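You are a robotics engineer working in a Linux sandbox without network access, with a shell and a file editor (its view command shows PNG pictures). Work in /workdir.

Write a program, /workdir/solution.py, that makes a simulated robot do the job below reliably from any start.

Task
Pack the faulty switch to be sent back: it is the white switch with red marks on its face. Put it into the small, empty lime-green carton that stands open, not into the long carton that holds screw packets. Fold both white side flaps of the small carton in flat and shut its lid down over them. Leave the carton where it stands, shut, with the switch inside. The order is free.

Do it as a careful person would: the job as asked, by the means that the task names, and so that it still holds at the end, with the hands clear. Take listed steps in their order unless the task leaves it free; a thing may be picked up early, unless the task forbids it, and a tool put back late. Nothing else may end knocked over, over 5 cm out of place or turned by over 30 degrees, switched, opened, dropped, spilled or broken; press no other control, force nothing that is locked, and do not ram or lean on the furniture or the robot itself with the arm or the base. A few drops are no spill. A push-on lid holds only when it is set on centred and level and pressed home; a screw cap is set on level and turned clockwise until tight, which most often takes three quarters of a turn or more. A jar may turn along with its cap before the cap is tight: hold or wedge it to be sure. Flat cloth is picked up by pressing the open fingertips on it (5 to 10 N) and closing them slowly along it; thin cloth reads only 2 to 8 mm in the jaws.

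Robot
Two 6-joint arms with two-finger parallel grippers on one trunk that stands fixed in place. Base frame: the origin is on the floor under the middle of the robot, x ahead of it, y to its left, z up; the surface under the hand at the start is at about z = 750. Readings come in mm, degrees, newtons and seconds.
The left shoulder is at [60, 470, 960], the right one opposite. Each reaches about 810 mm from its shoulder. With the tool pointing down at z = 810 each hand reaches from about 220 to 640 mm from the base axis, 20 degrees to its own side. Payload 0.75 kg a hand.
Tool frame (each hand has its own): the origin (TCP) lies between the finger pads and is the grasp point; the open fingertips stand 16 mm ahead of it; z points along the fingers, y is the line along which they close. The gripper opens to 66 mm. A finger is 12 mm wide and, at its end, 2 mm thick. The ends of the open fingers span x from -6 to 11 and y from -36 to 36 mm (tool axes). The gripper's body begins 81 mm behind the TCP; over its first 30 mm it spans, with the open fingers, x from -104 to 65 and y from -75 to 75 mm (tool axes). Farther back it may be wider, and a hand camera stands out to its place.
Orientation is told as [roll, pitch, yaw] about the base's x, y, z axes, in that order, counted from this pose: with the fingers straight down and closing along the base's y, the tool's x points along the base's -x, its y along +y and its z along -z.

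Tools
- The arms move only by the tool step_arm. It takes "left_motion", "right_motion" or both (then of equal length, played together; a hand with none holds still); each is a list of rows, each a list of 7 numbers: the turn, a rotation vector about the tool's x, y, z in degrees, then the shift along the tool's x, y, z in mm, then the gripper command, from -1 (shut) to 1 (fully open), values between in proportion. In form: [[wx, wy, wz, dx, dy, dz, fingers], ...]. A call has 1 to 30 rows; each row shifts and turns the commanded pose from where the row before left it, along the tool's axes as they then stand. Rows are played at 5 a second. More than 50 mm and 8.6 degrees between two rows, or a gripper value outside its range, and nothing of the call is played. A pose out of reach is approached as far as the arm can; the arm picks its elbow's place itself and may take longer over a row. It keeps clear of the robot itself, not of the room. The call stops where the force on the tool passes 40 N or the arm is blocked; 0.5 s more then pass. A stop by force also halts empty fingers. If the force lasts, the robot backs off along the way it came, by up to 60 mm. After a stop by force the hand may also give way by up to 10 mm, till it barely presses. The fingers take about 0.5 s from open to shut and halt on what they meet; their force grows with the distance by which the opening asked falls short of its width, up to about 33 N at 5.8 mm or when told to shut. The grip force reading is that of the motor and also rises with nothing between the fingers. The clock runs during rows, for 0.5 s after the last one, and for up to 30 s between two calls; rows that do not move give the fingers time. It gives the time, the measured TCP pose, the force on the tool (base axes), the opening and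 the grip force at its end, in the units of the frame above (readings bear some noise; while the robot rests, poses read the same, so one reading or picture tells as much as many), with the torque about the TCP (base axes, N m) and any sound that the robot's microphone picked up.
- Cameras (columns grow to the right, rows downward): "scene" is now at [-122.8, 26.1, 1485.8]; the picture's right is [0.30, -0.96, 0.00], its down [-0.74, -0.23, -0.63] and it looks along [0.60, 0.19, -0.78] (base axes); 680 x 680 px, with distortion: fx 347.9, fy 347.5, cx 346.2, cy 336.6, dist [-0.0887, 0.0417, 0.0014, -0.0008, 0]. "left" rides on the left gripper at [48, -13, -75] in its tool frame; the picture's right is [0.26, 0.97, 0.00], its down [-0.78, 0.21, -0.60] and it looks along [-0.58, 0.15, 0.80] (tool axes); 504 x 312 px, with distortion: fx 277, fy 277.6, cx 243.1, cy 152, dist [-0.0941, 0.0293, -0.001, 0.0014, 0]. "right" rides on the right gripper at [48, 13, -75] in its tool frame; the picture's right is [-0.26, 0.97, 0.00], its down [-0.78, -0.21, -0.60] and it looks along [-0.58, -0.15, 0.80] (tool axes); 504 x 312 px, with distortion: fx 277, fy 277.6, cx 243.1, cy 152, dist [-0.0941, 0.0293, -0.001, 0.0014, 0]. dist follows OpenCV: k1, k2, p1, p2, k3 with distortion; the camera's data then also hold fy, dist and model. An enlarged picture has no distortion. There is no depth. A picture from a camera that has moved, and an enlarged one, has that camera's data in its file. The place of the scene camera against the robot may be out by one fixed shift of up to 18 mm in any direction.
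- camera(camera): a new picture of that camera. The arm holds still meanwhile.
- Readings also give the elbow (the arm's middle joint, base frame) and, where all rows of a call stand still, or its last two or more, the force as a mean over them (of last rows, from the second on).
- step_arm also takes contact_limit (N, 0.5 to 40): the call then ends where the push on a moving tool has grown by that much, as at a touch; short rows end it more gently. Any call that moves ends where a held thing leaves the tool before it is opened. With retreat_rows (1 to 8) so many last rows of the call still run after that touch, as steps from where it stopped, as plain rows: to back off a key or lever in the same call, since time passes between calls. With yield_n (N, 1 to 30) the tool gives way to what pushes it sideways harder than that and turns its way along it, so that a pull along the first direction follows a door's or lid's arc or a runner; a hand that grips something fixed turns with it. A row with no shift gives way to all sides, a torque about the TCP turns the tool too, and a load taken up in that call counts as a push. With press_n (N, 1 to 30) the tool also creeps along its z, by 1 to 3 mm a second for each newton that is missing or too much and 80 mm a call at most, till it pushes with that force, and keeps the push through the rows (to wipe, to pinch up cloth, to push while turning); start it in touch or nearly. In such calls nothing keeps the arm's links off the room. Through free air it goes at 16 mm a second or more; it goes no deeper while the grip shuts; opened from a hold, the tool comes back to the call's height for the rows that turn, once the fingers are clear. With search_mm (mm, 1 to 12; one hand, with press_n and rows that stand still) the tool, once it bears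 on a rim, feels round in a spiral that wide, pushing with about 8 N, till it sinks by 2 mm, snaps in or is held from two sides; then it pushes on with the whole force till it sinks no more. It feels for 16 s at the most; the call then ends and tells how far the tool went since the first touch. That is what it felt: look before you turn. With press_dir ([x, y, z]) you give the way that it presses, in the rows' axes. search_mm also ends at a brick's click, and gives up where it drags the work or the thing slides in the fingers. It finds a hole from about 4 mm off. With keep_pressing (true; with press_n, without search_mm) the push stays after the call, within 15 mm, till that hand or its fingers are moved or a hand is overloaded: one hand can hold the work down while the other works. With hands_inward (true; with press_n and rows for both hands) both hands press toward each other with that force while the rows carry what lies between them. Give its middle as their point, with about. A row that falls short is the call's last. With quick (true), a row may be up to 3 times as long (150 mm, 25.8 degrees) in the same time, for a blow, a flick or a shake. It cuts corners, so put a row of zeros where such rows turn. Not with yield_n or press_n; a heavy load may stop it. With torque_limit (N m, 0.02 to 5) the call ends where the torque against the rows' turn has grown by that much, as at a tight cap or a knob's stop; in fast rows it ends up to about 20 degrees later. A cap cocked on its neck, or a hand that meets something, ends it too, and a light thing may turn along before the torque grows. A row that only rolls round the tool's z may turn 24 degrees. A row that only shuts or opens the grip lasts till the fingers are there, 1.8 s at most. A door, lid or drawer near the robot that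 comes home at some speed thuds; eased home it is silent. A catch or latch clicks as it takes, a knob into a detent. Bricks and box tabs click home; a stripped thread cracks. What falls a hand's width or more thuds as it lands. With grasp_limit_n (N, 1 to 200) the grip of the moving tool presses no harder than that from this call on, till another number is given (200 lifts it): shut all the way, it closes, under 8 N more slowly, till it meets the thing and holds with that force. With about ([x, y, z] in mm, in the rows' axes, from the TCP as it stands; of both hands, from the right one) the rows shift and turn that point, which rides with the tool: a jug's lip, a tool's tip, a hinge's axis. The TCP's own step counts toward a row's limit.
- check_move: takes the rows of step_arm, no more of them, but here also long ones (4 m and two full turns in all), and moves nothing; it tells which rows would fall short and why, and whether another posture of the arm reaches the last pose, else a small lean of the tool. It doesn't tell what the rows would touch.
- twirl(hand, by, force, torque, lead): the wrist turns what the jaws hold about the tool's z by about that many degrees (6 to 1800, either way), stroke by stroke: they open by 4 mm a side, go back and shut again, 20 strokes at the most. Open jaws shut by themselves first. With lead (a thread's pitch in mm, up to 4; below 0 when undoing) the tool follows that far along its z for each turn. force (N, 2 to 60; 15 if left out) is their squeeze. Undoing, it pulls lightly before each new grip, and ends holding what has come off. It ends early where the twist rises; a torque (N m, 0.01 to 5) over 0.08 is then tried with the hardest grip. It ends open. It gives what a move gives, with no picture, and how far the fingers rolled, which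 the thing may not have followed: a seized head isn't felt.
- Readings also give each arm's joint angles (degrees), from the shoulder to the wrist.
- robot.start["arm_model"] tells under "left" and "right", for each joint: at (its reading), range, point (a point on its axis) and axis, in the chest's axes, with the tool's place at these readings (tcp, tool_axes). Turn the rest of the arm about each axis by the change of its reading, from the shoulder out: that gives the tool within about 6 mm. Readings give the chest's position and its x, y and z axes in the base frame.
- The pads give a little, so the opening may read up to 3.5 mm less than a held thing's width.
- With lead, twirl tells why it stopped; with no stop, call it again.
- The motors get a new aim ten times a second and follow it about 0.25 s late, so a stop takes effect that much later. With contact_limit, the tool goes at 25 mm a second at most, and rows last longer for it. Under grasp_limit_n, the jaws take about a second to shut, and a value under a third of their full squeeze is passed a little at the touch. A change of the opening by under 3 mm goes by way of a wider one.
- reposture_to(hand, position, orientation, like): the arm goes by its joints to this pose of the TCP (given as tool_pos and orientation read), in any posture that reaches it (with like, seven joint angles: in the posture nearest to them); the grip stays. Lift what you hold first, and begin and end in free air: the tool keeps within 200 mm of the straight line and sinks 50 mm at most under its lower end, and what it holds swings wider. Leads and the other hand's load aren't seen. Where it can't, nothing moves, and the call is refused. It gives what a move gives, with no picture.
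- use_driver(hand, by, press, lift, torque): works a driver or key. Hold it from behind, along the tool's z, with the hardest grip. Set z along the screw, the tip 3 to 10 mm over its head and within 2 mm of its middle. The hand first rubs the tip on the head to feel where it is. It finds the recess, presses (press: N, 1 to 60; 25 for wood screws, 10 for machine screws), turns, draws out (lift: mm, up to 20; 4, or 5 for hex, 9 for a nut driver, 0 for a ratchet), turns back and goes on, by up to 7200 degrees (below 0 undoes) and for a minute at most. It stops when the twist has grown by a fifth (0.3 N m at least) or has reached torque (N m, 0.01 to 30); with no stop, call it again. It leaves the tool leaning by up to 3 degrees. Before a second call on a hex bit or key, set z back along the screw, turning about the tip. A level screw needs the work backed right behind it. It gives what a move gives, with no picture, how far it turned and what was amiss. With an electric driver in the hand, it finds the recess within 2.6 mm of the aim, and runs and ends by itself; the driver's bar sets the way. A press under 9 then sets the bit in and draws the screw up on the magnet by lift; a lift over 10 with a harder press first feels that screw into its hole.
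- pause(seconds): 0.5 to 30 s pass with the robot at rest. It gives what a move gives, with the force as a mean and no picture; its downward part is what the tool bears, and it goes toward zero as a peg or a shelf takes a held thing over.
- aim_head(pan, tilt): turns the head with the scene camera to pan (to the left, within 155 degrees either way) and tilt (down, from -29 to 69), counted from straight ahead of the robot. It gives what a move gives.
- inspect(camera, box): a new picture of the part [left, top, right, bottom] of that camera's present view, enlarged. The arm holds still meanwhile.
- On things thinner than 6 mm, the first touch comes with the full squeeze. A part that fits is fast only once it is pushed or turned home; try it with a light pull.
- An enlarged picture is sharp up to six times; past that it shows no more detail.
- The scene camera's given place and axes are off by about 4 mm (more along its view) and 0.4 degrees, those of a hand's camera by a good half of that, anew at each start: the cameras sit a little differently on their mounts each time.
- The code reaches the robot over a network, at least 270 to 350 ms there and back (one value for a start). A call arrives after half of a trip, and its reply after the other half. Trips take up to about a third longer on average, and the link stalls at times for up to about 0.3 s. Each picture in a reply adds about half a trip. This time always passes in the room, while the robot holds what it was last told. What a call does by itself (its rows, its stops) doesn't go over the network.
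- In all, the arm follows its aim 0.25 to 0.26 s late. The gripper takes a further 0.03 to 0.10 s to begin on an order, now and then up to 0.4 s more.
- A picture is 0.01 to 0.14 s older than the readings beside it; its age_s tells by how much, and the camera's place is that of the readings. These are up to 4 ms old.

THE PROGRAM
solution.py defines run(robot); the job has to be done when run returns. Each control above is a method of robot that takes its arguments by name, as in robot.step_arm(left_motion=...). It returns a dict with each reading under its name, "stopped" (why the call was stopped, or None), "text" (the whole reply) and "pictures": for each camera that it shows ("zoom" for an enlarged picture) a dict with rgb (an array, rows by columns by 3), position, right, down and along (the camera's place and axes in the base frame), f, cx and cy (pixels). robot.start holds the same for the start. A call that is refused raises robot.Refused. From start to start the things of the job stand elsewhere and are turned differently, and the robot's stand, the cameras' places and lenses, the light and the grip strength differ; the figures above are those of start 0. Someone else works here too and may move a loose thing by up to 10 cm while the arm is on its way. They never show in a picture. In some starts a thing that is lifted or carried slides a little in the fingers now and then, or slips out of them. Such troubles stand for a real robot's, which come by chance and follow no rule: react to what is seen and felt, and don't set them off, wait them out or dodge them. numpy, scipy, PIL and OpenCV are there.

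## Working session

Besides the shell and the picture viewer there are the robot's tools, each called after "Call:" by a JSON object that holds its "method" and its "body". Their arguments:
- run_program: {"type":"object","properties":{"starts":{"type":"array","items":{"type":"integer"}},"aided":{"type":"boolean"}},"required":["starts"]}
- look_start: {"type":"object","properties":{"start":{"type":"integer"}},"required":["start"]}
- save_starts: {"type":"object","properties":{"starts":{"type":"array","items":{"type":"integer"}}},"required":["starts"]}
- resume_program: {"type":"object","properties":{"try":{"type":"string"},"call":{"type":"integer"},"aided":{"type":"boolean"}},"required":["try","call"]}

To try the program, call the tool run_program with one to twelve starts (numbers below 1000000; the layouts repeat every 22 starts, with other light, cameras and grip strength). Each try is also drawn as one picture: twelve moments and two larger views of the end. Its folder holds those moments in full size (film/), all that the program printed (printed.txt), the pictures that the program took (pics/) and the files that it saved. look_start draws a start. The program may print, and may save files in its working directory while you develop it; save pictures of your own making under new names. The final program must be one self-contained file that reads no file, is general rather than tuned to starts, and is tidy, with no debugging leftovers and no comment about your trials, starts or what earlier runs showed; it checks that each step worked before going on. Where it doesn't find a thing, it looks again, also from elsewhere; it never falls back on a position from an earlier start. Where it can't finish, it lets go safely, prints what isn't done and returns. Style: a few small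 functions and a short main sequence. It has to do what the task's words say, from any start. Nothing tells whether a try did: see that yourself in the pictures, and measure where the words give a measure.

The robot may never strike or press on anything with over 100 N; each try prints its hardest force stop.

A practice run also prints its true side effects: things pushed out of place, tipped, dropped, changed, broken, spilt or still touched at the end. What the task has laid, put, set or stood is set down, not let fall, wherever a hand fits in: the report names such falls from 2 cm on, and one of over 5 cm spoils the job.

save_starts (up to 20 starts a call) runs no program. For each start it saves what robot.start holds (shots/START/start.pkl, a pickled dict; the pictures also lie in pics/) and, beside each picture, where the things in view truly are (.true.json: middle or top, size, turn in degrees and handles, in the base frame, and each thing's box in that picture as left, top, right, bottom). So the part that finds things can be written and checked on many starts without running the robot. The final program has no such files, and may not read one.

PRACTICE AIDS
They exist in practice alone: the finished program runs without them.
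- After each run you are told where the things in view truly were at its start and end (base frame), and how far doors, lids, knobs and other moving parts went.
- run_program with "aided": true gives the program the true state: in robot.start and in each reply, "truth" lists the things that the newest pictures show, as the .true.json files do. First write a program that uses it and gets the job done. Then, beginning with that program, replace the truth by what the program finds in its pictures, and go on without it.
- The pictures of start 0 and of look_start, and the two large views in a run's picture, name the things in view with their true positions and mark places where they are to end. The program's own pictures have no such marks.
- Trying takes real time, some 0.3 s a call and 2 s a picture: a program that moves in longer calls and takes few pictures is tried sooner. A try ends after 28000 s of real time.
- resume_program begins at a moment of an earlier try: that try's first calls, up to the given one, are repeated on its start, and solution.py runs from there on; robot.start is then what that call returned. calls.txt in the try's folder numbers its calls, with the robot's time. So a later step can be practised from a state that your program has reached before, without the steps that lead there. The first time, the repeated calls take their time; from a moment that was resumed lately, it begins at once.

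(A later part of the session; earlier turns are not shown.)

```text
truly, at the end (base frame, mm): red-crossed returned switch middle [380.0, -22.0, 760.0], turned -125.0 degrees; small lime carton middle [387.0, -25.0, 782.0], turned -34.0 degrees; small lime carton left flap middle [336.0, 19.0, 813.0], turned to -0.0 degrees (shut 0.0, open 175.0); small lime carton right flap middle [446.0, -57.0, 813.0], turned to -0.0 degrees (shut 0.0, open 175.0); small lime carton lid middle [383.0, -30.0, 815.0], turned to -0.0 degrees (shut 0.0, open 170.0); spare phone middle [364.0, -568.0, 755.0], turned -82.0 degrees; blanking plate middle [504.0, -526.0, 768.0], turned 180.0 degrees; earbud case lid middle [449.0, -668.0, 774.0], turned to -0.0 degrees (shut 0.0, open 100.0); blanking plate middle [568.0, -515.0, 782.0], turned -97.0 degrees; earbud case middle [449.0, -666.0, 760.0], turned -42.0 degrees; blanking plate middle [553.0, -523.0, 766.0], turned 37.0 degrees; blue bottle cap middle [395.0, 238.0, 758.0], turned -90.0 degrees; blanking plate middle [556.0, -550.0, 765.0], turned -180.0 degrees; green bottle cap middle [541.0, -588.0, 762.0], turned -90.0 degrees; fennel sachet middle [555.0, -589.0, 754.0], its own corners [[514.0, -554.0, 754.0], [514.0, -624.0, 754.0], [595.0, -624.0, 754.0], [595.0, -554.0, 754.0]], 100% lying open; blanking plate middle [592.0, -511.0, 764.0], turned -96.0 degrees
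truly, parts that move: small lime carton left flap turns from 0 (shut) to 175 (open) degrees: 130 at the start, -0 to 130.1 on the way, -0 at the end; small lime carton right flap turns from 0 (shut) to 175 (open) degrees: 130 at the start, -0 to 130.2 on the way, -0 at the end; small lime carton lid turns from 0 (shut) to 170 (open) degrees: 130.2 at the start, -0 to 131.1 on the way, -0 at the end; piano switch rocker turns from 0 (shut) to 10 (open) degrees: 0 at the start, 0 to 0 on the way, 0 at the end; earbud case lid turns from 0 (shut) to 100 (open) degrees: -0 at the start, -0 to -0 on the way, -0 at the end; red tester power switch turns from -7 (shut) to 7 (open) degrees: -7 at the start, -7 to -7 on the way, -7 at the end; piano switch rocker turns from 0 (shut) to 10 (open) degrees: 0 at the start, 0 to 0 on the way, 0 at the end; piano switch rocker turns from 0 (shut) to 10 (open) degrees: 0 at the start, 0 to 0 on the way, 0 at the end
Done: the switch is in the carton, with the flaps folded in and the lid shut.

start 368734: the program ran to its end; ended at 366 s after 174 calls; force stops 0; side effects: none; picture: runs/053_start368734/film.png
truly, at the start (base frame, mm): red-crossed returned switch middle [447.0, -154.0, 758.0], turned -169.0 degrees; small lime carton middle [355.0, 253.0, 782.0], turned -39.0 degrees; small lime carton left flap middle [266.0, 334.0, 838.0], turned to 130.0 degrees (shut 0.0, open 175.0); small lime carton right flap middle [452.0, 183.0, 838.0], turned to 130.0 degrees (shut 0.0, open 175.0); small lime carton lid middle [422.0, 336.0, 870.0], turned to 130.2 degrees (shut 0.0, open 170.0); blanking plate middle [454.0, -526.0, 768.0], turned 180.0 degrees; blanking plate middle [518.0, -515.0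, 782.0], turned -97.0 degrees; blanking plate middle [503.0, -523.0, 766.0], turned 37.0 degrees; blanking plate middle [506.0, -550.0, 765.0], turned -180.0 degrees; spare phone middle [314.0, -568.0, 755.0], turned -82.0 degrees; blanking plate middle [542.0, -511.0, 764.0], turned -96.0 degrees; green bottle cap middle [491.0, -588.0, 762.0], turned -90.0 degrees; fennel sachet middle [505.0, -589.0, 754.0], its own corners [[464.0, -554.0, 754.0], [464.0, -624.0, 754.0], [545.0, -624.0, 754.0], [545.0, -554.0, 754.0]], 100% lying open; blanking plate middle [576.0, -539.0, 774.0], turned 152.0 degrees; earbud case lid middle [399.0, -668.0, 774.0], turned to -0.0 degrees (shut 0.0, open 100.0); socket insert middle [571.0, -528.0, 760.0], turned 7.0 degrees
truly, at the end (base frame, mm): red-crossed returned switch middle [358.0, 250.0, 760.0], turned -127.0 degrees; small lime carton middle [356.0, 247.0, 782.0], turned -37.0 degrees; small lime carton left flap middle [308.0, 292.0, 813.0], turned to 0.0 degrees (shut 0.0, open 175.0); small lime carton right flap middle [414.0, 212.0, 813.0], turned to 0.0 degrees (shut 0.0, open 175.0); small lime carton lid middle [352.0, 241.0, 815.0], turned to -0.0 degrees (shut 0.0, open 170.0); blue bottle cap middle [345.0, 431.0, 758.0], turned -90.0 degrees; blanking plate middle [454.0, -526.0, 768.0], turned 180.0 degrees; spare phone middle [314.0, -568.0, 755.0], turned -82.0 degrees; blanking plate middle [518.0, -515.0, 782.0], turned -97.0 degrees; blanking plate middle [503.0, -523.0, 766.0], turned 37.0 degrees; blanking plate middle [506.0, -550.0, 765.0], turned -180.0 degrees; earbud case lid middle [399.0, -668.0, 774.0], turned to -0.0 degrees (shut 0.0, open 100.0); green bottle cap middle [491.0, -588.0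, 762.0], turned -90.0 degrees; blanking plate middle [542.0, -511.0, 764.0], turned -96.0 degrees; piano switch rocker middle [358.0, 250.0, 771.0], turned to 0.0 degrees (shut 0.0, open 10.0); earbud case middle [399.0, -666.0, 760.0], turned -42.0 degrees
truly, parts that move: small lime carton left flap turns from 0 (shut) to 175 (open) degrees: 130 at the start, -0 to 130.1 on the way, 0 at the end; small lime carton right flap turns from 0 (shut) to 175 (open) degrees: 130 at the start, -0 to 130.3 on the way, 0 at the end; small lime carton lid turns from 0 (shut) to 170 (open) degrees: 130.2 at the start, -0 to 130.9 on the way, -0 at the end; earbud case lid turns from 0 (shut) to 100 (open) degrees: -0 at the start, -0 to -0 on the way, -0 at the end; piano switch rocker turns from 0 (shut) to 10 (open) degrees: 0 at the start, 0 to 0 on the way, 0 at the end; piano switch rocker turns from 0 (shut) to 10 (open) degrees: 0 at the start, 0 to 0 on the way, 0 at the end; piano switch rocker turns from 0 (shut) to 10 (open) degrees: 0 at the start, 0 to 0 on the way, 0 at the end; piano switch rocker turns from 0 (shut) to 10 (open) degrees: 0 at the start, 0 to 0 on the way, 0 at the end
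Done: the switch is in the carton, with the flaps folded in and the lid shut.

start 300438: the program ran to its end; ended at 328 s after 138 calls; force stops 0; side effects: none; picture: runs/053_start300438/film.png
truly, at the start (base frame, mm): red-crossed returned switch middle [420.0, -26.0, 758.0], turned 83.0 degrees; small lime carton middle [284.0, 105.0, 782.0], turned -101.0 degrees; small lime carton left flap middle [313.0, 222.0, 838.0], turned to 130.0 degrees (shut 0.0, open 175.0); small lime carton right flap middle [268.0, -14.0, 838.0], turned to 130.0 degrees (shut 0.0, open 175.0); small lime carton lid middle [389.0, 85.0, 870.0], turned to 130.2 degrees (shut 0.0, open 170.0); piano switch rocker middle [420.0, -26.0, 769.0], turned to 0.0 degrees (shut 0.0, open 10.0); green card scrap middle [510.0, -16.0, 753.0], its own corners [[481.0, 0.0, 753.0], [516.0, -49.0, 753.0], [539.0, -32.0, 752.0], [504.0, 16.0, 754.0]], 100% lying open; clear wrapper middle [534.0, -125.0, 754.0], its own corners [[563.0, -182.0, 752.0], [580.0, -83.0, 752.0], [510.0, -67.0, 755.0], [485.0, -164.0, 752.0]], 98% lying open; clear wrapper middle [598.0, 61.0, 755.0], its own corners [[552.0, 36.0, 752.0], [626.0, 18.0, 764.0], [645.0, 82.0, 752.0], [567.0, 105.0, 754.0]], 95% lying open; clear wrapper middle [554.0, 166.0, 755.0], its own corners [[495.0, 186.0, 753.0], [565.0, 104.0, 753.0], [614.0, 150.0, 755.0], [546.0, 227.0, 757.0]], 98% lying open; piano switch rocker middle [659.0, -16.0, 771.0], turned to 0.0 degrees (shut 0.0, open 10.0); wrapped piano switch middle [659.0, -16.0, 761.0], turned -35.0 degrees; clear switch sleeve middle [675.0, -27.0, 761.0], its own corners [[614.0, -11.0, 762.0], [712.0, -79.0, 757.0], [736.0, -45.0, 757.0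], [639.0, 24.0, 762.0]], 85% lying open; piano switch rocker middle [667.0, -146.0, 771.0], turned to 0.0 degrees (shut 0.0, open 10.0); wrapped piano switch middle [667.0, -146.0, 761.0], turned -110.0 degrees; clear switch sleeve middle [660.0, -165.0, 761.0], its own corners [[660.0, -102.0, 762.0], [620.0, -215.0, 759.0], [658.0, -229.0, 759.0], [700.0, -116.0, 762.0]], 84% lying open
truly, at the end (base frame, mm): small lime carton middle [282.0, 102.0, 782.0], turned -100.0 degrees; small lime carton left flap middle [300.0, 167.0, 813.0], turned to 0.0 degrees (shut 0.0, open 175.0); small lime carton right flap middle [277.0, 36.0, 813.0], turned to 0.0 degrees (shut 0.0, open 175.0); small lime carton lid middle [275.0, 104.0, 815.0], turned to -0.0 degrees (shut 0.0, open 170.0); blue bottle cap middle [345.0, 411.0, 758.0], turned -90.0 degrees; blanking plate middle [454.0, -526.0, 768.0], turned 180.0 degrees; spare phone middle [314.0, -568.0, 755.0], turned -82.0 degrees; blanking plate middle [518.0, -515.0, 782.0], turned -97.0 degrees; blanking plate middle [503.0, -523.0, 766.0], turned 37.0 degrees; blanking plate middle [505.0, -550.0, 765.0], turned -180.0 degrees; green bottle cap middle [491.0, -588.0, 762.0], turned -90.0 degrees; earbud case lid middle [399.0, -668.0, 774.0], turned to -0.0 degrees (shut 0.0, open 100.0); blanking plate middle [542.0, -511.0, 764.0], turned -97.0 degrees; earbud case middle [399.0, -667.0, 760.0], turned -42.0 degrees; fennel sachet middle [504.0, -589.0, 754.0], its own corners [[464.0, -554.0, 754.0], [464.0, -624.0, 754.0], [545.0, -624.0, 754.0], [545.0, -554.0, 754.0]], 100% lying open; blanking plate middle [576.0, -539.0, 774.0], turned 152.0 degrees
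truly, parts that move: small lime carton left flap turns from 0 (shut) to 175 (open) degrees: 130 at the start, -0 to 130.1 on the way, 0 at the end; small lime carton right flap turns from 0 (shut) to 175 (open) degrees: 130 at the start, -0 to 130.2 on the way, 0 at the end; small lime carton lid turns from 0 (shut) to 170 (open) degrees: 130.2 at the start, -0 to 130.9 on the way, -0 at the end; piano switch rocker turns from 0 (shut) to 10 (open) degrees: 0 at the start, 0 to 0 on the way, 0 at the end; piano switch rocker turns from 0 (shut) to 10 (open) degrees: 0 at the start, 0 to 0 on the way, 0 at the end; piano switch rocker turns from 0 (shut) to 10 (open) degrees: 0 at the start, 0 to 0 on the way, 0 at the end; earbud case lid turns from 0 (shut) to 100 (open) degrees: -0 at the start, -0 to -0 on the way, -0 at the end; piano switch rocker turns from 0 (shut) to 10 (open) degrees: 0 at the start, 0 to 0 on the way, 0 at the end
Done: the switch is in the carton, with the flaps folded in and the lid shut.

start 187887: the program ran to its end; ended at 320 s after 145 calls; force stops 0; side effects: none; picture: runs/053_start187887/film.png
truly, at the start (base frame, mm): red-crossed returned switch middle [401.0, -210.0, 758.0], turned -37.0 degrees; small lime carton middle [331.0, -34.0, 782.0], turned 32.0 degrees; small lime carton left flap middle [225.0, -91.0, 838.0], turned to 130.0 degrees (shut 0.0, open 175.0); small lime carton right flap middle [429.0, 35.0, 838.0], turned to 130.0 degrees (shut 0.0, open 175.0); small lime carton lid middle [275.0, 57.0, 870.0], turned to 130.2 degrees (shut 0.0, open 170.0); piano switch rocker middle [401.0, -210.0, 769.0], turned to 0.0 degrees (shut 0.0, open 10.0); blue bottle cap middle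 [345.0, 177.0, 758.0], turned -90.0 degrees; clear wrapper middle [534.0, -75.0, 754.0], its own corners [[563.0, -132.0, 752.0], [580.0, -33.0, 752.0], [510.0, -17.0, 755.0], [485.0, -113.0, 752.0]], 98% lying open; clear wrapper middle [554.0, 217.0, 755.0], its own corners [[495.0, 236.0, 753.0], [565.0, 154.0, 753.0], [614.0, 200.0, 755.0], [546.0, 278.0, 757.0]], 98% lying open; wrapped screw packet middle [616.0, -226.0, 757.0], its own corners [[634.0, -241.0, 757.0], [625.0, -204.0, 756.0], [597.0, -211.0, 757.0], [607.0, -248.0, 757.0]], 100% lying open; clear wrapper middle [598.0, 111.0, 755.0], its own corners [[552.0, 86.0, 752.0], [626.0, 68.0, 764.0], [645.0, 132.0, 752.0], [567.0, 155.0, 754.0]], 95% lying open; clear switch sleeve middle [624.0, -258.0, 761.0], its own corners [[660.0, -309.0, 762.0], [628.0, -194.0, 759.0], [589.0, -204.0, 759.0], [619.0, -320.0, 762.0]], 83% lying open; piano switch rocker middle [629.0, -277.0, 771.0], turned to 0.0 degrees (shut 0.0, open 10.0)
truly, at the end (base frame, mm): red-crossed returned switch middle [336.0, -40.0, 760.0], turned -56.0 degrees; small lime carton middle [335.0, -34.0, 782.0], turned 32.0 degrees; small lime carton left flap middle [275.0, -64.0, 813.0], turned to 0.0 degrees (shut 0.0, open 175.0); small lime carton right flap middle [388.0, 7.0, 813.0], turned to 0.0 degrees (shut 0.0, open 175.0); small lime carton lid middle [339.0, -40.0, 815.0], turned to -0.0 degrees (shut 0.0, open 170.0); spare phone middle [314.0, -518.0, 755.0], turned -82.0 degrees; blanking plate middle [454.0, -476.0, 768.0], turned 180.0 degrees; earbud case lid middle [399.0, -618.0, 774.0], turned to -0.0 degrees (shut 0.0, open 100.0); blanking plate middle [518.0, -465.0, 782.0], turned -97.0 degrees;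 earbud case middle [399.0, -616.0, 760.0], turned -42.0 degrees; green bottle cap middle [491.0, -538.0, 762.0], turned -90.0 degrees; blanking plate middle [503.0, -473.0, 766.0], turned 37.0 degrees; blanking plate middle [506.0, -500.0, 765.0], turned -180.0 degrees; fennel sachet middle [505.0, -539.0, 754.0], its own corners [[464.0, -504.0, 754.0], [464.0, -574.0, 754.0], [545.0, -574.0, 754.0], [545.0, -504.0, 754.0]], 100% lying open; blanking plate middle [542.0, -461.0, 764.0], turned -96.0 degrees; blanking plate middle [576.0, -489.0, 774.0], turned 152.0 degrees
truly, parts that move: small lime carton left flap turns from 0 (shut) to 175 (open) degrees: 130 at the start, -0 to 130.1 on the way, 0 at the end; small lime carton right flap turns from 0 (shut) to 175 (open) degrees: 130 at the start, -0 to 130.2 on the way, 0 at the end; small lime carton lid turns from 0 (shut) to 170 (open) degrees: 130.2 at the start, -0 to 130.9 on the way, -0 at the end; piano switch rocker turns from 0 (shut) to 10 (open) degrees: 0 at the start, 0 to 0 on the way, 0 at the end; piano switch rocker turns from 0 (shut) to 10 (open) degrees: 0 at the start, 0 to 0 on the way, 0 at the end; earbud case lid turns from 0 (shut) to 100 (open) degrees: -0 at the start, -0 to -0 on the way, -0 at the end; piano switch rocker turns from 0 (shut) to 10 (open) degrees: 0 at the start, 0 to 0 on the way, 0 at the end; piano switch rocker turns from 0 (shut) to 10 (open) degrees: 0 at the start, 0 to 0 on the way, 0 at the end
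Done: the switch is in the carton, with the flaps folded in and the lid shut.

start 443455: the program ran to its end; ended at 319 s after 138 calls; force stops 0; side effects: none; picture: runs/053_start443455/film.png
truly, at the start (base frame, mm): red-crossed returned switch middle [438.0, -184.0, 758.0], turned -64.0 degrees; small lime carton middle [375.0, 59.0, 782.0], turned -76.0 degrees; small lime carton left flap middle [353.0, 177.0, 838.0], turned to 130.0 degrees (shut 0.0, open 175.0); small lime carton right flap middle [410.0, -56.0, 838.0], turned to 130.0 degrees (shut 0.0, open 175.0); small lime carton lid middle [478.0, 84.0, 870.0], turned to 130.2 degrees (shut 0.0, open 170.0); piano switch rocker middle [438.0, -184.0, 769.0], turned to 0.0 degrees (shut 0.0, open 10.0); clear wrapper middle [534.0, -125.0, 754.0], its own corners [[563.0, -182.0, 752.0], [580.0, -83.0, 752.0], [510.0, -67.0, 755.0], [485.0, -163.0, 752.0]], 98% lying open; green card scrap middle [510.0, -16.0, 753.0], its own corners [[481.0, 0.0, 753.0], [516.0, -48.0, 753.0], [539.0, -32.0, 752.0], [504.0, 16.0, 754.0]], 100% lying open; blue bottle cap middle [345.0, 389.0, 758.0], turned -90.0 degrees; clear wrapper middle [554.0, 167.0, 755.0], its own corners [[495.0, 186.0, 753.0], [565.0, 104.0, 753.0], [614.0, 150.0, 755.0], [546.0, 228.0, 757.0]], 98% lying open; clear wrapper middle [549.0, 264.0, 756.0], its own corners [[491.0, 238.0, 756.0], [597.0, 223.0, 753.0], [607.0, 289.0, 760.0], [502.0, 307.0, 753.0]], 100% lying open; wrapped screw packet middle [616.0, -276.0, 757.0], its own corners [[634.0, -291.0, 757.0], [625.0, -254.0, 756.0], [597.0, -261.0, 757.0], [607.0, -298.0, 757.0]], 100% lying open; piano switch rocker middle [667.0, -146.0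, 771.0], turned to 0.0 degrees (shut 0.0, open 10.0); wrapped screw packet middle [649.0, -195.0, 757.0], its own corners [[643.0, -172.0, 756.0], [628.0, -208.0, 756.0], [655.0, -219.0, 757.0], [668.0, -183.0, 757.0]], 100% lying open; clear switch sleeve middle [660.0, -164.0, 761.0], its own corners [[660.0, -102.0, 762.0], [620.0, -215.0, 759.0], [658.0, -229.0, 759.0], [700.0, -116.0, 762.0]], 84% lying open; wrapped piano switch middle [667.0, -146.0, 761.0], turned -110.0 degrees
truly, at the end (base frame, mm): small lime carton middle [372.0, 56.0, 782.0], turned -75.0 degrees; small lime carton left flap middle [361.0, 122.0, 813.0], turned to 0.0 degrees (shut 0.0, open 175.0); small lime carton right flap middle [395.0, -7.0, 813.0], turned to 0.0 degrees (shut 0.0, open 175.0); small lime carton lid middle [365.0, 54.0, 815.0], turned to -0.0 degrees (shut 0.0, open 170.0); blue bottle cap middle [345.0, 389.0, 758.0], turned -90.0 degrees; spare phone middle [314.0, -568.0, 755.0], turned -82.0 degrees; blanking plate middle [454.0, -526.0, 768.0], turned 180.0 degrees; blanking plate middle [518.0, -515.0, 782.0], turned -97.0 degrees; blanking plate middle [503.0, -523.0, 766.0], turned 37.0 degrees; blanking plate middle [506.0, -550.0, 765.0], turned -180.0 degrees; earbud case lid middle [399.0, -668.0, 774.0], turned to -0.0 degrees (shut 0.0, open 100.0); green bottle cap middle [491.0, -588.0, 762.0], turned -90.0 degrees; blanking plate middle [542.0, -511.0, 764.0], turned -96.0 degrees; earbud case middle [399.0, -666.0, 760.0], turned -42.0 degrees; fennel sachet middle [505.0, -589.0, 754.0], its own corners [[464.0, -554.0, 754.0], [464.0, -624.0, 754.0], [545.0, -624.0, 754.0], [545.0, -554.0, 754.0]], 100% lying open; blanking plate middle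 [576.0, -539.0, 774.0], turned 152.0 degrees
truly, parts that move: small lime carton left flap turns from 0 (shut) to 175 (open) degrees: 130 at the start, -0 to 130.1 on the way, 0 at the end; small lime carton right flap turns from 0 (shut) to 175 (open) degrees: 130 at the start, -0 to 130.3 on the way, 0 at the end; small lime carton lid turns from 0 (shut) to 170 (open) degrees: 130.2 at the start, 0 to 130.9 on the way, -0 at the end; piano switch rocker turns from 0 (shut) to 10 (open) degrees: 0 at the start, 0 to 0 on the way, 0 at the end; piano switch rocker turns from 0 (shut) to 10 (open) degrees: 0 at the start, 0 to 0 on the way, 0 at the end; earbud case lid turns from 0 (shut) to 100 (open) degrees: -0 at the start, -0 to -0 on the way, -0 at the end; piano switch rocker turns from 0 (shut) to 10 (open) degrees: 0 at the start, 0 to 0 on the way, 0 at the end; red tester power switch turns from -7 (shut) to 7 (open) degrees: -7 at the start, -7 to -7 on the way, -7 at the end
Done: the switch is in the carton, with the flaps folded in and the lid shut.

start 708629: the program ran to its end; ended at 298 s after 133 calls; force stops 0; side effects: none; picture: runs/053_start708629/film.png
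truly, at the start (base frame, mm): red-crossed returned switch middle [383.0, 56.0, 758.0], turned 83.0 degrees; small lime carton middle [411.0, 244.0, 782.0], turned -165.0 degrees; small lime carton left flap middle [529.0, 268.0, 838.0], turned to 130.0 degrees (shut 0.0, open 175.0); small lime carton right flap middle [297.0, 206.0, 838.0], turned to 130.3 degrees (shut 0.0, open 175.0); small lime carton lid middle [438.0, 141.0, 870.0], turned to 130.1 degrees (shut 0.0, open 170.0); blanking plate middle [504.0, -526.0, 768.0], turned 180.0 degrees; spare phone middle [364.0, -568.0, 755.0], turned -82.0 degrees; blanking plate middle [568.0, -515.0, 782.0], turned -97.0 degrees; blanking plate middle [553.0, -523.0, 766.0], turned 37.0 degrees; blanking plate middle [556.0, -550.0, 765.0], turned -180.0 degrees; green bottle cap middle [541.0, -588.0, 762.0], turned -90.0 degrees; earbud case lid middle [449.0, -668.0, 774.0], turned to -0.0 degrees (shut 0.0, open 100.0); blanking plate middle [592.0, -511.0, 764.0], turned -96.0 degrees; earbud case middle [449.0, -666.0, 760.0], turned -42.0 degrees; fennel sachet middle [555.0, -589.0, 754.0], its own corners [[514.0, -554.0, 754.0], [514.0, -624.0, 754.0], [595.0, -624.0, 754.0], [595.0, -554.0, 754.0]], 100% lying open; blanking plate middle [626.0, -539.0, 774.0], turned 152.0 degrees
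truly, at the end (base frame, mm): red-crossed returned switch middle [404.0, 248.0, 760.0], turned -79.0 degrees; small lime carton middle [409.0, 244.0, 782.0], turned -165.0 degrees; small lime carton left flap middle [475.0, 254.0, 813.0], turned to 0.0 degrees (shut 0.0, open 175.0); small lime carton right flap middle [346.0, 220.0, 813.0], turned to 0.0 degrees (shut 0.0, open 175.0); small lime carton lid middle [407.0, 250.0, 815.0], turned to -0.0 degrees (shut 0.0, open 170.0); blue bottle cap middle [395.0, 454.0, 758.0], turned -90.0 degrees; spare phone middle [364.0, -568.0, 755.0], turned -82.0 degrees; blanking plate middle [504.0, -526.0, 768.0], turned 180.0 degrees; blanking plate middle [568.0, -515.0, 782.0], turned -97.0 degrees; blanking plate middle [553.0, -523.0, 766.0], turned 37.0 degrees; earbud case lid middle [449.0, -668.0, 774.0], turned to -0.0 degrees (shut 0.0, open 100.0); blanking plate middle [556.0, -550.0, 765.0], turned -180.0 degrees; piano switch rocker middle [404.0, 248.0, 771.0], turned to 0.0 degrees (shut 0.0, open 10.0); green bottle cap middle [541.0, -588.0, 762.0], turned -90.0 degrees; earbud case middle [449.0, -666.0, 760.0], turned -42.0 degrees; blanking plate middle [592.0, -511.0, 764.0], turned -96.0 degrees
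truly, parts that move: small lime carton left flap turns from 0 (shut) to 175 (open) degrees: 130 at the start, -0 to 130.1 on the way, 0 at the end; small lime carton right flap turns from 0 (shut) to 175 (open) degrees: 130.3 at the start, -0 to 130.5 on the way, 0 at the end; small lime carton lid turns from 0 (shut) to 170 (open) degrees: 130.1 at the start, -0 to 130.7 on the way, -0 at the end; earbud case lid turns from 0 (shut) to 100 (open) degrees: -0 at the start, -0 to -0 on the way, -0 at the end; piano switch rocker turns from 0 (shut) to 10 (open) degrees: 0 at the start, 0 to 0 on the way, 0 at the end; red tester power switch turns from -7 (shut) to 7 (open) degrees: -7 at the start, -7 to -7 on the way, -7 at the end; piano switch rocker turns from 0 (shut) to 10 (open) degrees: 0 at the start, 0 to 0 on the way, 0 at the end; piano switch rocker turns from 0 (shut) to 10 (open) degrees: 0 at the start, 0 to 0 on the way, 0 at the end
Done: the switch is in the carton, with the flaps folded in and the lid shut.

start 826384: the program ran to its end; ended at 317 s after 141 calls; force stops 0; side effects: none; picture: runs/053_start826384/film.png
truly, at the start (base frame, mm): red-crossed returned switch middle [377.0, -164.0, 758.0], turned 77.0 degrees; small lime carton middle [340.0, 50.0, 782.0], turned 112.0 degrees; small lime carton left flap middle [379.0, -64.0, 838.0], turned to 130.0 degrees (shut 0.0, open 175.0); small lime carton right flap middle [289.0, 159.0, 838.0], turned to 130.0 degrees (shut 0.0, open 175.0); small lime carton lid middle [241.0, 10.0, 870.0], turned to 130.2 degrees (shut 0.0, open 170.0); piano switch rocker middle [377.0, -164.0, 769.0], turned to 0.0 degrees (shut 0.0, open 10.0); clear wrapper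 middle [584.0, -75.0, 754.0], its own corners [[613.0, -132.0, 752.0], [630.0, -33.0, 752.0], [560.0, -17.0, 755.0], [535.0, -113.0, 752.0]], 98% lying open; green card scrap middle [560.0, 34.0, 753.0], its own corners [[531.0, 50.0, 753.0], [566.0, 2.0, 753.0], [589.0, 18.0, 752.0], [554.0, 66.0, 754.0]], 100% lying open; blue bottle cap middle [395.0, 299.0, 758.0], turned -90.0 degrees; wrapped screw packet middle [666.0, -226.0, 757.0], its own corners [[684.0, -241.0, 757.0], [675.0, -204.0, 756.0], [647.0, -211.0, 757.0], [657.0, -248.0, 757.0]], 100% lying open
truly, at the end (base frame, mm): small lime carton middle [343.0, 50.0, 782.0], turned 112.0 degrees; small lime carton left flap middle [362.0, -14.0, 813.0], turned to 0.0 degrees (shut 0.0, open 175.0); small lime carton right flap middle [312.0, 109.0, 813.0], turned to 0.0 degrees (shut 0.0, open 175.0); small lime carton lid middle [350.0, 53.0, 815.0], turned to -0.0 degrees (shut 0.0, open 170.0); spare phone middle [364.0, -518.0, 755.0], turned -82.0 degrees; blanking plate middle [504.0, -476.0, 768.0], turned 180.0 degrees; earbud case lid middle [449.0, -618.0, 774.0], turned to -0.0 degrees (shut 0.0, open 100.0); blue bottle cap middle [395.0, 299.0, 758.0], turned -90.0 degrees; earbud case middle [449.0, -616.0, 760.0], turned -42.0 degrees; blanking plate middle [568.0, -465.0, 782.0], turned -97.0 degrees; blanking plate middle [553.0, -473.0, 766.0], turned 37.0 degrees; green bottle cap middle [541.0, -538.0, 762.0], turned -90.0 degrees; blanking plate middle [556.0, -500.0, 765.0], turned -180.0 degrees; fennel sachet middle [555.0, -539.0, 754.0], its own corners [[514.0, -504.0, 754.0], [514.0, -574.0, 754.0], [595.0, -574.0, 754.0], [595.0, -504.0, 754.0]], 100% lying open; blanking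 plate middle [592.0, -461.0, 764.0], turned -96.0 degrees; blanking plate middle [626.0, -489.0, 774.0], turned 152.0 degrees
truly, parts that move: small lime carton left flap turns from 0 (shut) to 175 (open) degrees: 130 at the start, -0 to 130.1 on the way, 0 at the end; small lime carton right flap turns from 0 (shut) to 175 (open) degrees: 130 at the start, 0 to 130.2 on the way, 0 at the end; small lime carton lid turns from 0 (shut) to 170 (open) degrees: 130.2 at the start, -0 to 130.8 on the way, -0 at the end; piano switch rocker turns from 0 (shut) to 10 (open) degrees: 0 at the start, 0 to 0 on the way, 0 at the end; earbud case lid turns from 0 (shut) to 100 (open) degrees: -0 at the start, -0 to -0 on the way, -0 at the end; piano switch rocker turns from 0 (shut) to 10 (open) degrees: 0 at the start, 0 to 0 on the way, 0 at the end; piano switch rocker turns from 0 (shut) to 10 (open) degrees: 0 at the start, 0 to 0 on the way, 0 at the end; piano switch rocker turns from 0 (shut) to 10 (open) degrees: -0 at the start, -0 to -0 on the way, -0 at the end
Done: the switch is in the carton, with the flaps folded in and the lid shut.

start 903426: the program ran to its end; ended at 394 s after 152 calls; force stops 0; side effects: none; picture: runs/053_start903426/film.png
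truly, at the start (base frame, mm): red-crossed returned switch middle [273.0, -228.0, 758.0], turned 103.0 degrees; small lime carton middle [338.0, 123.0, 782.0], turned 133.0 degrees; small lime carton left flap middle [414.0, 30.0, 838.0], turned to 130.0 degrees (shut 0.0, open 175.0); small lime carton right flap middle [252.0, 207.0, 838.0], turned to 130.0 degrees (shut 0.0, open 175.0); small lime carton lid middle [260.0, 51.0, 870.0], turned to 130.2 degrees (shut 0.0, open 170.0); green card scrap middle [510.0, -16.0, 753.0], its own corners [[481.0, 0.0, 753.0], [516.0, -49.0, 753.0], [539.0, -32.0, 752.0], [504.0, 16.0, 754.0]], 100% lying open; piano switch rocker middle [273.0, -228.0, 769.0], turned to 0.0 degrees (shut 0.0, open 10.0); clear wrapper middle [534.0, -125.0, 754.0], its own corners [[563.0, -182.0, 752.0], [580.0, -83.0, 752.0], [510.0, -67.0, 755.0], [485.0, -164.0, 752.0]], 98% lying open; clear wrapper middle [598.0, 61.0, 755.0], its own corners [[552.0, 36.0, 752.0], [626.0, 18.0, 764.0], [645.0, 82.0, 752.0], [567.0, 105.0, 754.0]], 95% lying open; blue bottle cap middle [298.0, 310.0, 758.0], turned -90.0 degrees; piano switch rocker middle [659.0, -16.0, 771.0], turned to 0.0 degrees (shut 0.0, open 10.0); clear wrapper middle [554.0, 166.0, 755.0], its own corners [[495.0, 186.0, 753.0], [565.0, 104.0, 753.0], [614.0, 150.0, 755.0], [546.0, 227.0, 757.0]], 98% lying open; wrapped piano switch middle [659.0, -16.0, 761.0], turned -35.0 degrees; piano switch rocker middle [667.0, -146.0, 771.0], turned to 0.0 degrees (shut 0.0, open 10.0); clear switch sleeve middle [675.0, -27.0, 761.0], its own corners [[614.0, -11.0, 762.0], [712.0, -79.0, 757.0], [736.0, -45.0, 757.0], [639.0, 24.0, 762.0]], 85% lying open; wrapped piano switch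 middle [667.0, -146.0, 761.0], turned -110.0 degrees
truly, at the end (base frame, mm): red-crossed returned switch middle [361.0, 130.0, 760.0], turned -136.0 degrees; small lime carton middle [341.0, 122.0, 782.0], turned 132.0 degrees; small lime carton left flap middle [381.0, 69.0, 813.0], turned to 0.0 degrees (shut 0.0, open 175.0); small lime carton right flap middle [291.0, 167.0, 813.0], turned to 0.0 degrees (shut 0.0, open 175.0); small lime carton lid middle [346.0, 127.0, 815.0], turned to -0.0 degrees (shut 0.0, open 170.0); blanking plate middle [454.0, -526.0, 768.0], turned 180.0 degrees; spare phone middle [314.0, -568.0, 755.0], turned -82.0 degrees; blanking plate middle [518.0, -515.0, 782.0], turned -97.0 degrees; blanking plate middle [503.0, -523.0, 766.0], turned 37.0 degrees; blanking plate middle [505.0, -550.0, 765.0], turned -180.0 degrees; blue bottle cap middle [298.0, 310.0, 758.0], turned -90.0 degrees; green bottle cap middle [491.0, -588.0, 762.0], turned -90.0 degrees; earbud case lid middle [399.0, -668.0, 774.0], turned to -0.0 degrees (shut 0.0, open 100.0); blanking plate middle [542.0, -511.0, 764.0], turned -97.0 degrees; fennel sachet middle [504.0, -589.0, 754.0], its own corners [[464.0, -554.0, 754.0], [464.0, -624.0, 754.0], [545.0, -624.0, 754.0], [545.0, -554.0, 754.0]], 100% lying open; earbud case middle [399.0, -667.0, 760.0], turned -42.0 degrees
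truly, parts that move: small lime carton left flap turns from 0 (shut) to 175 (open) degrees: 130 at the start, -0 to 130.1 on the way, 0 at the end; small lime carton right flap turns from 0 (shut) to 175 (open) degrees: 130 at the start, -0 to 130.2 on the way, 0 at the end; small lime carton lid turns from 0 (shut) to 170 (open) degrees: 130.2 at the start, -0 to 130.9 on the way, -0 at the end; piano switch rocker turns from 0 (shut) to 10 (open) degrees: 0 at the start, 0 to 0 on the way, 0 at the end; piano switch rocker turns from 0 (shut) to 10 (open) degrees: 0 at the start, 0 to 0 on the way, 0 at the end; piano switch rocker turns from 0 (shut) to 10 (open) degrees: 0 at the start, 0 to 0 on the way, 0 at the end; earbud case lid turns from 0 (shut) to 100 (open) degrees: -0 at the start, -0 to -0 on the way, -0 at the end; piano switch rocker turns from 0 (shut) to 10 (open) degrees: 0 at the start, 0 to 0 on the way, 0 at the end
Done: the switch is in the carton, with the flaps folded in and the lid shut.

start 364872: the program ran to its end; ended at 299 s after 129 calls; force stops 0; side effects: none; picture: runs/053_start364872/film.png
truly, at the start (base frame, mm): red-crossed returned switch middle [254.0, -483.0, 758.0], turned -30.0 degrees; small lime carton middle [360.0, -111.0, 782.0], turned -75.0 degrees; small lime carton left flap middle [336.0, 7.0, 838.0], turned to 130.0 degrees (shut 0.0, open 175.0); small lime carton right flap middle [398.0, -225.0, 838.0], turned to 130.0 degrees (shut 0.0, open 175.0); small lime carton lid middle [463.0, -84.0, 870.0], turned to 130.2 degrees (shut 0.0, open 170.0); blue bottle cap middle [345.0, 111.0, 758.0], turned -90.0 degrees; piano switch rocker middle [254.0, -483.0, 769.0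], turned to 0.0 degrees (shut 0.0, open 10.0); clear wrapper middle [554.0, 116.0, 755.0], its own corners [[495.0, 136.0, 753.0], [565.0, 54.0, 753.0], [614.0, 100.0, 755.0], [546.0, 177.0, 757.0]], 98% lying open; blanking plate middle [518.0, -565.0, 782.0], turned -97.0 degrees; blanking plate middle [454.0, -576.0, 768.0], turned 180.0 degrees; clear wrapper middle [534.0, -175.0, 754.0], its own corners [[563.0, -232.0, 752.0], [580.0, -133.0, 752.0], [510.0, -117.0, 755.0], [485.0, -214.0, 752.0]], 98% lying open; blanking plate middle [503.0, -573.0, 766.0], turned 37.0 degrees; clear wrapper middle [549.0, 214.0, 756.0], its own corners [[491.0, 188.0, 756.0], [597.0, 173.0, 753.0], [607.0, 239.0, 760.0], [502.0, 257.0, 753.0]], 100% lying open; blanking plate middle [542.0, -561.0, 764.0], turned -97.0 degrees; piano switch rocker middle [629.0, -377.0, 771.0], turned to 0.0 degrees (shut 0.0, open 10.0); blanking plate middle [505.0, -600.0, 765.0], turned -180.0 degrees
truly, at the end (base frame, mm): red-crossed returned switch middle [358.0, -113.0, 760.0], turned -166.0 degrees; small lime carton middle [360.0, -111.0, 782.0], turned -76.0 degrees; small lime carton left flap middle [351.0, -45.0, 813.0], turned to 0.0 degrees (shut 0.0, open 175.0); small lime carton right flap middle [383.0, -174.0, 813.0], turned to 0.0 degrees (shut 0.0, open 175.0); small lime carton lid middle [354.0, -113.0, 815.0], turned to -0.0 degrees (shut 0.0, open 170.0); blanking plate middle [454.0, -576.0, 768.0], turned 180.0 degrees; blanking plate middle [518.0, -565.0, 782.0], turned -97.0 degrees; spare phone middle [314.0, -618.0, 755.0], turned -82.0 degrees; blanking plate middle [503.0, -573.0, 766.0], turned 37.0 degrees; blanking plate middle [505.0, -600.0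, 765.0], turned -180.0 degrees; blanking plate middle [542.0, -561.0, 764.0], turned -97.0 degrees; green bottle cap middle [491.0, -638.0, 762.0], turned -90.0 degrees; red tester power switch middle [290.0, 755.0, 807.0], turned to -7.0 degrees (shut -7.0, open 7.0); earbud case lid middle [399.0, -718.0, 774.0], turned to -0.0 degrees (shut 0.0, open 100.0); blanking plate middle [576.0, -589.0, 774.0], turned 152.0 degrees; fennel sachet middle [504.0, -639.0, 754.0], its own corners [[464.0, -604.0, 754.0], [464.0, -674.0, 754.0], [545.0, -674.0, 754.0], [545.0, -604.0, 754.0]], 100% lying open
truly, parts that move: small lime carton left flap turns from 0 (shut) to 175 (open) degrees: 130 at the start, -0 to 130.1 on the way, 0 at the end; small lime carton right flap turns from 0 (shut) to 175 (open) degrees: 130 at the start, 0 to 130.2 on the way, 0 at the end; small lime carton lid turns from 0 (shut) to 170 (open) degrees: 130.2 at the start, -0 to 130.8 on the way, -0 at the end; piano switch rocker turns from 0 (shut) to 10 (open) degrees: 0 at the start, 0 to 0 on the way, 0 at the end; piano switch rocker turns from 0 (shut) to 10 (open) degrees: 0 at the start, 0 to 0 on the way, 0 at the end; piano switch rocker turns from 0 (shut) to 10 (open) degrees: 0 at the start, 0 to 0 on the way, 0 at the end; earbud case lid turns from 0 (shut) to 100 (open) degrees: -0 at the start, -0 to -0 on the way, -0 at the end; red tester power switch turns from -7 (shut) to 7 (open) degrees: -7 at the start, -7 to -7 on the way, -7 at the end
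Done: the switch is in the carton, with the flaps folded in and the lid shut.
```

```bash
cd /workdir && cmp solution.py final_v13.py && echo same && wc -l solution.py && ls runs | tail -30 && cat mont.py
```

```text
same
1179 solution.py
046_start972574
047_start814026
047_start942897
048_start814026
048_start942897
049_start216974
049_start256224
049_start377645
049_start479116
049_start74703
049_start773025
049_start796364
049_start86080
049_start880949
049_start897993
049_start923005
050_start897993
051_start897993
052_start897993
053_start187887
053_start300438
053_start306486
053_start364872
053_start368734
053_start386385
053_start443455
053_start491881
053_start708629
053_start826384
053_start903426
import sys
from PIL import Image
out,cols,w=sys.argv[1],int(sys.argv[2]),int(sys.argv[3]); fs=sys.argv[4:]
ims=[Image.open(f).convert('RGB') for f in fs]; ims=[i.resize((w,int(i.size[1]*w/i.size[0])),Image.LANCZOS) for i in ims]
h=max(i.size[1] for i in ims); rows=(len(ims)+cols-1)//cols
W=Image.new('RGB',(cols*w,rows*h))
for k,i in enumerate(ims): W.paste(i,((k%cols)*w,(k//cols)*h))
W.save(out)
```

```bash
cd /workdir && for d in 049_start773025 049_start74703 053_start386385 053_start300438 053_start443455 053_start826384; do echo == $d; ls runs/$d; ls runs/$d/pics | grep png | tr '\n' ' '; echo; cat runs/$d/printed.txt; done
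```

```text
== 049_start773025
calls.txt
film
film.png
pics
printed.txt
solution.py
000_left.png 000_right.png 000_scene.png 004_scene.png 005_zoom.png 008_right.png 011_right.png 014_right.png 017_zoom.png 020_left.png 023_left.png 026_left.png 029_zoom.png 030_zoom.png 031_zoom.png 034_right.png 038_right.png 060_zoom.png 078_right.png 083_zoom.png 084_zoom.png 090_zoom.png 114_zoom.png 115_zoom.png 119_zoom.png 141_zoom.png 142_zoom.png 148_zoom.png 173_zoom.png 
Done: the switch is in the carton, with the flaps folded in and the lid shut.
== 049_start74703
calls.txt
film
film.png
pics
printed.txt
solution.py
000_left.png 000_right.png 000_scene.png 005_scene.png 006_zoom.png 009_right.png 012_right.png 015_right.png 018_zoom.png 021_left.png 024_left.png 027_left.png 030_zoom.png 031_zoom.png 032_zoom.png 033_zoom.png 034_zoom.png 037_right.png 039_right.png 042_right.png 044_right.png 045_zoom.png 049_zoom.png 072_zoom.png 073_zoom.png 076_right.png 078_right.png 093_zoom.png 108_right.png 111_zoom.png 112_zoom.png 114_zoom.png 120_zoom.png 141_zoom.png 142_zoom.png 146_zoom.png 148_scene.png 172_zoom.png 
Done: the switch is in the carton, with the flaps folded in and the lid shut.
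== 053_start386385
calls.txt
film
film.png
pics
printed.txt
solution.py
000_left.png 000_right.png 000_scene.png 005_scene.png 006_zoom.png 009_right.png 012_right.png 015_right.png 018_zoom.png 021_left.png 024_left.png 027_left.png 030_zoom.png 031_zoom.png 032_zoom.png 035_right.png 037_right.png 054_zoom.png 072_right.png 077_zoom.png 078_zoom.png 082_zoom.png 103_zoom.png 104_zoom.png 108_zoom.png 130_zoom.png 131_zoom.png 135_zoom.png 137_scene.png 161_zoom.png 
Done: the switch is in the carton, with the flaps folded in and the lid shut.
== 053_start300438
calls.txt
film
film.png
pics
printed.txt
solution.py
000_left.png 000_right.png 000_scene.png 005_scene.png 006_zoom.png 009_right.png 012_right.png 015_right.png 018_zoom.png 021_left.png 024_left.png 027_left.png 030_zoom.png 031_zoom.png 032_zoom.png 033_zoom.png 034_zoom.png 037_right.png 039_right.png 042_right.png 044_right.png 058_zoom.png 076_right.png 080_zoom.png 081_zoom.png 084_zoom.png 104_zoom.png 105_zoom.png 112_zoom.png 135_zoom.png 136_zoom.png 142_zoom.png 165_zoom.png 
Done: the switch is in the carton, with the flaps folded in and the lid shut.
== 053_start443455
calls.txt
film
film.png
pics
printed.txt
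solution.py
000_left.png 000_right.png 000_scene.png 005_scene.png 006_zoom.png 009_right.png 012_right.png 015_right.png 018_zoom.png 021_left.png 024_left.png 027_left.png 030_zoom.png 031_zoom.png 032_zoom.png 036_right.png 038_right.png 057_zoom.png 073_right.png 078_zoom.png 079_zoom.png 082_zoom.png 105_zoom.png 107_zoom.png 111_zoom.png 133_zoom.png 134_zoom.png 140_zoom.png 165_zoom.png 
Done: the switch is in the carton, with the flaps folded in and the lid shut.
== 053_start826384
calls.txt
film
film.png
pics
printed.txt
solution.py
000_left.png 000_right.png 000_scene.png 005_scene.png 006_zoom.png 009_right.png 012_right.png 015_right.png 018_zoom.png 020_left.png 023_left.png 026_left.png 029_zoom.png 030_zoom.png 031_zoom.png 034_right.png 036_right.png 053_zoom.png 074_right.png 078_zoom.png 079_zoom.png 084_zoom.png 107_zoom.png 108_zoom.png 112_zoom.png 134_zoom.png 135_zoom.png 140_zoom.png 142_scene.png 167_zoom.png 
Done: the switch is in the carton, with the flaps folded in and the lid shut.
```

```bash
cd /workdir/runs && python3 ../mont.py /tmp/m1.png 4 440 \
049_start773025/pics/083_zoom.png 049_start773025/pics/114_zoom.png 049_start773025/pics/141_zoom.png 049_start773025/pics/173_zoom.png \
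049_start74703/pics/111_zoom.png 049_start74703/pics/120_zoom.png 049_start74703/pics/141_zoom.png 049_start74703/pics/172_zoom.png \
053_start386385/pics/077_zoom.png 053_start386385/pics/103_zoom.png 053_start386385/pics/130_zoom.png 053_start386385/pics/161_zoom.png
python3 ../mont.py /tmp/m2.png 4 440 \
053_start300438/pics/080_zoom.png 053_start300438/pics/104_zoom.png 053_start300438/pics/135_zoom.png 053_start300438/pics/165_zoom.png \
053_start443455/pics/078_zoom.png 053_start443455/pics/105_zoom.png 053_start443455/pics/133_zoom.png 053_start443455/pics/165_zoom.png \
053_start826384/pics/078_zoom.png 053_start826384/pics/107_zoom.png 053_start826384/pics/134_zoom.png 053_start826384/pics/167_zoom.png
```

```text
(no output)
```

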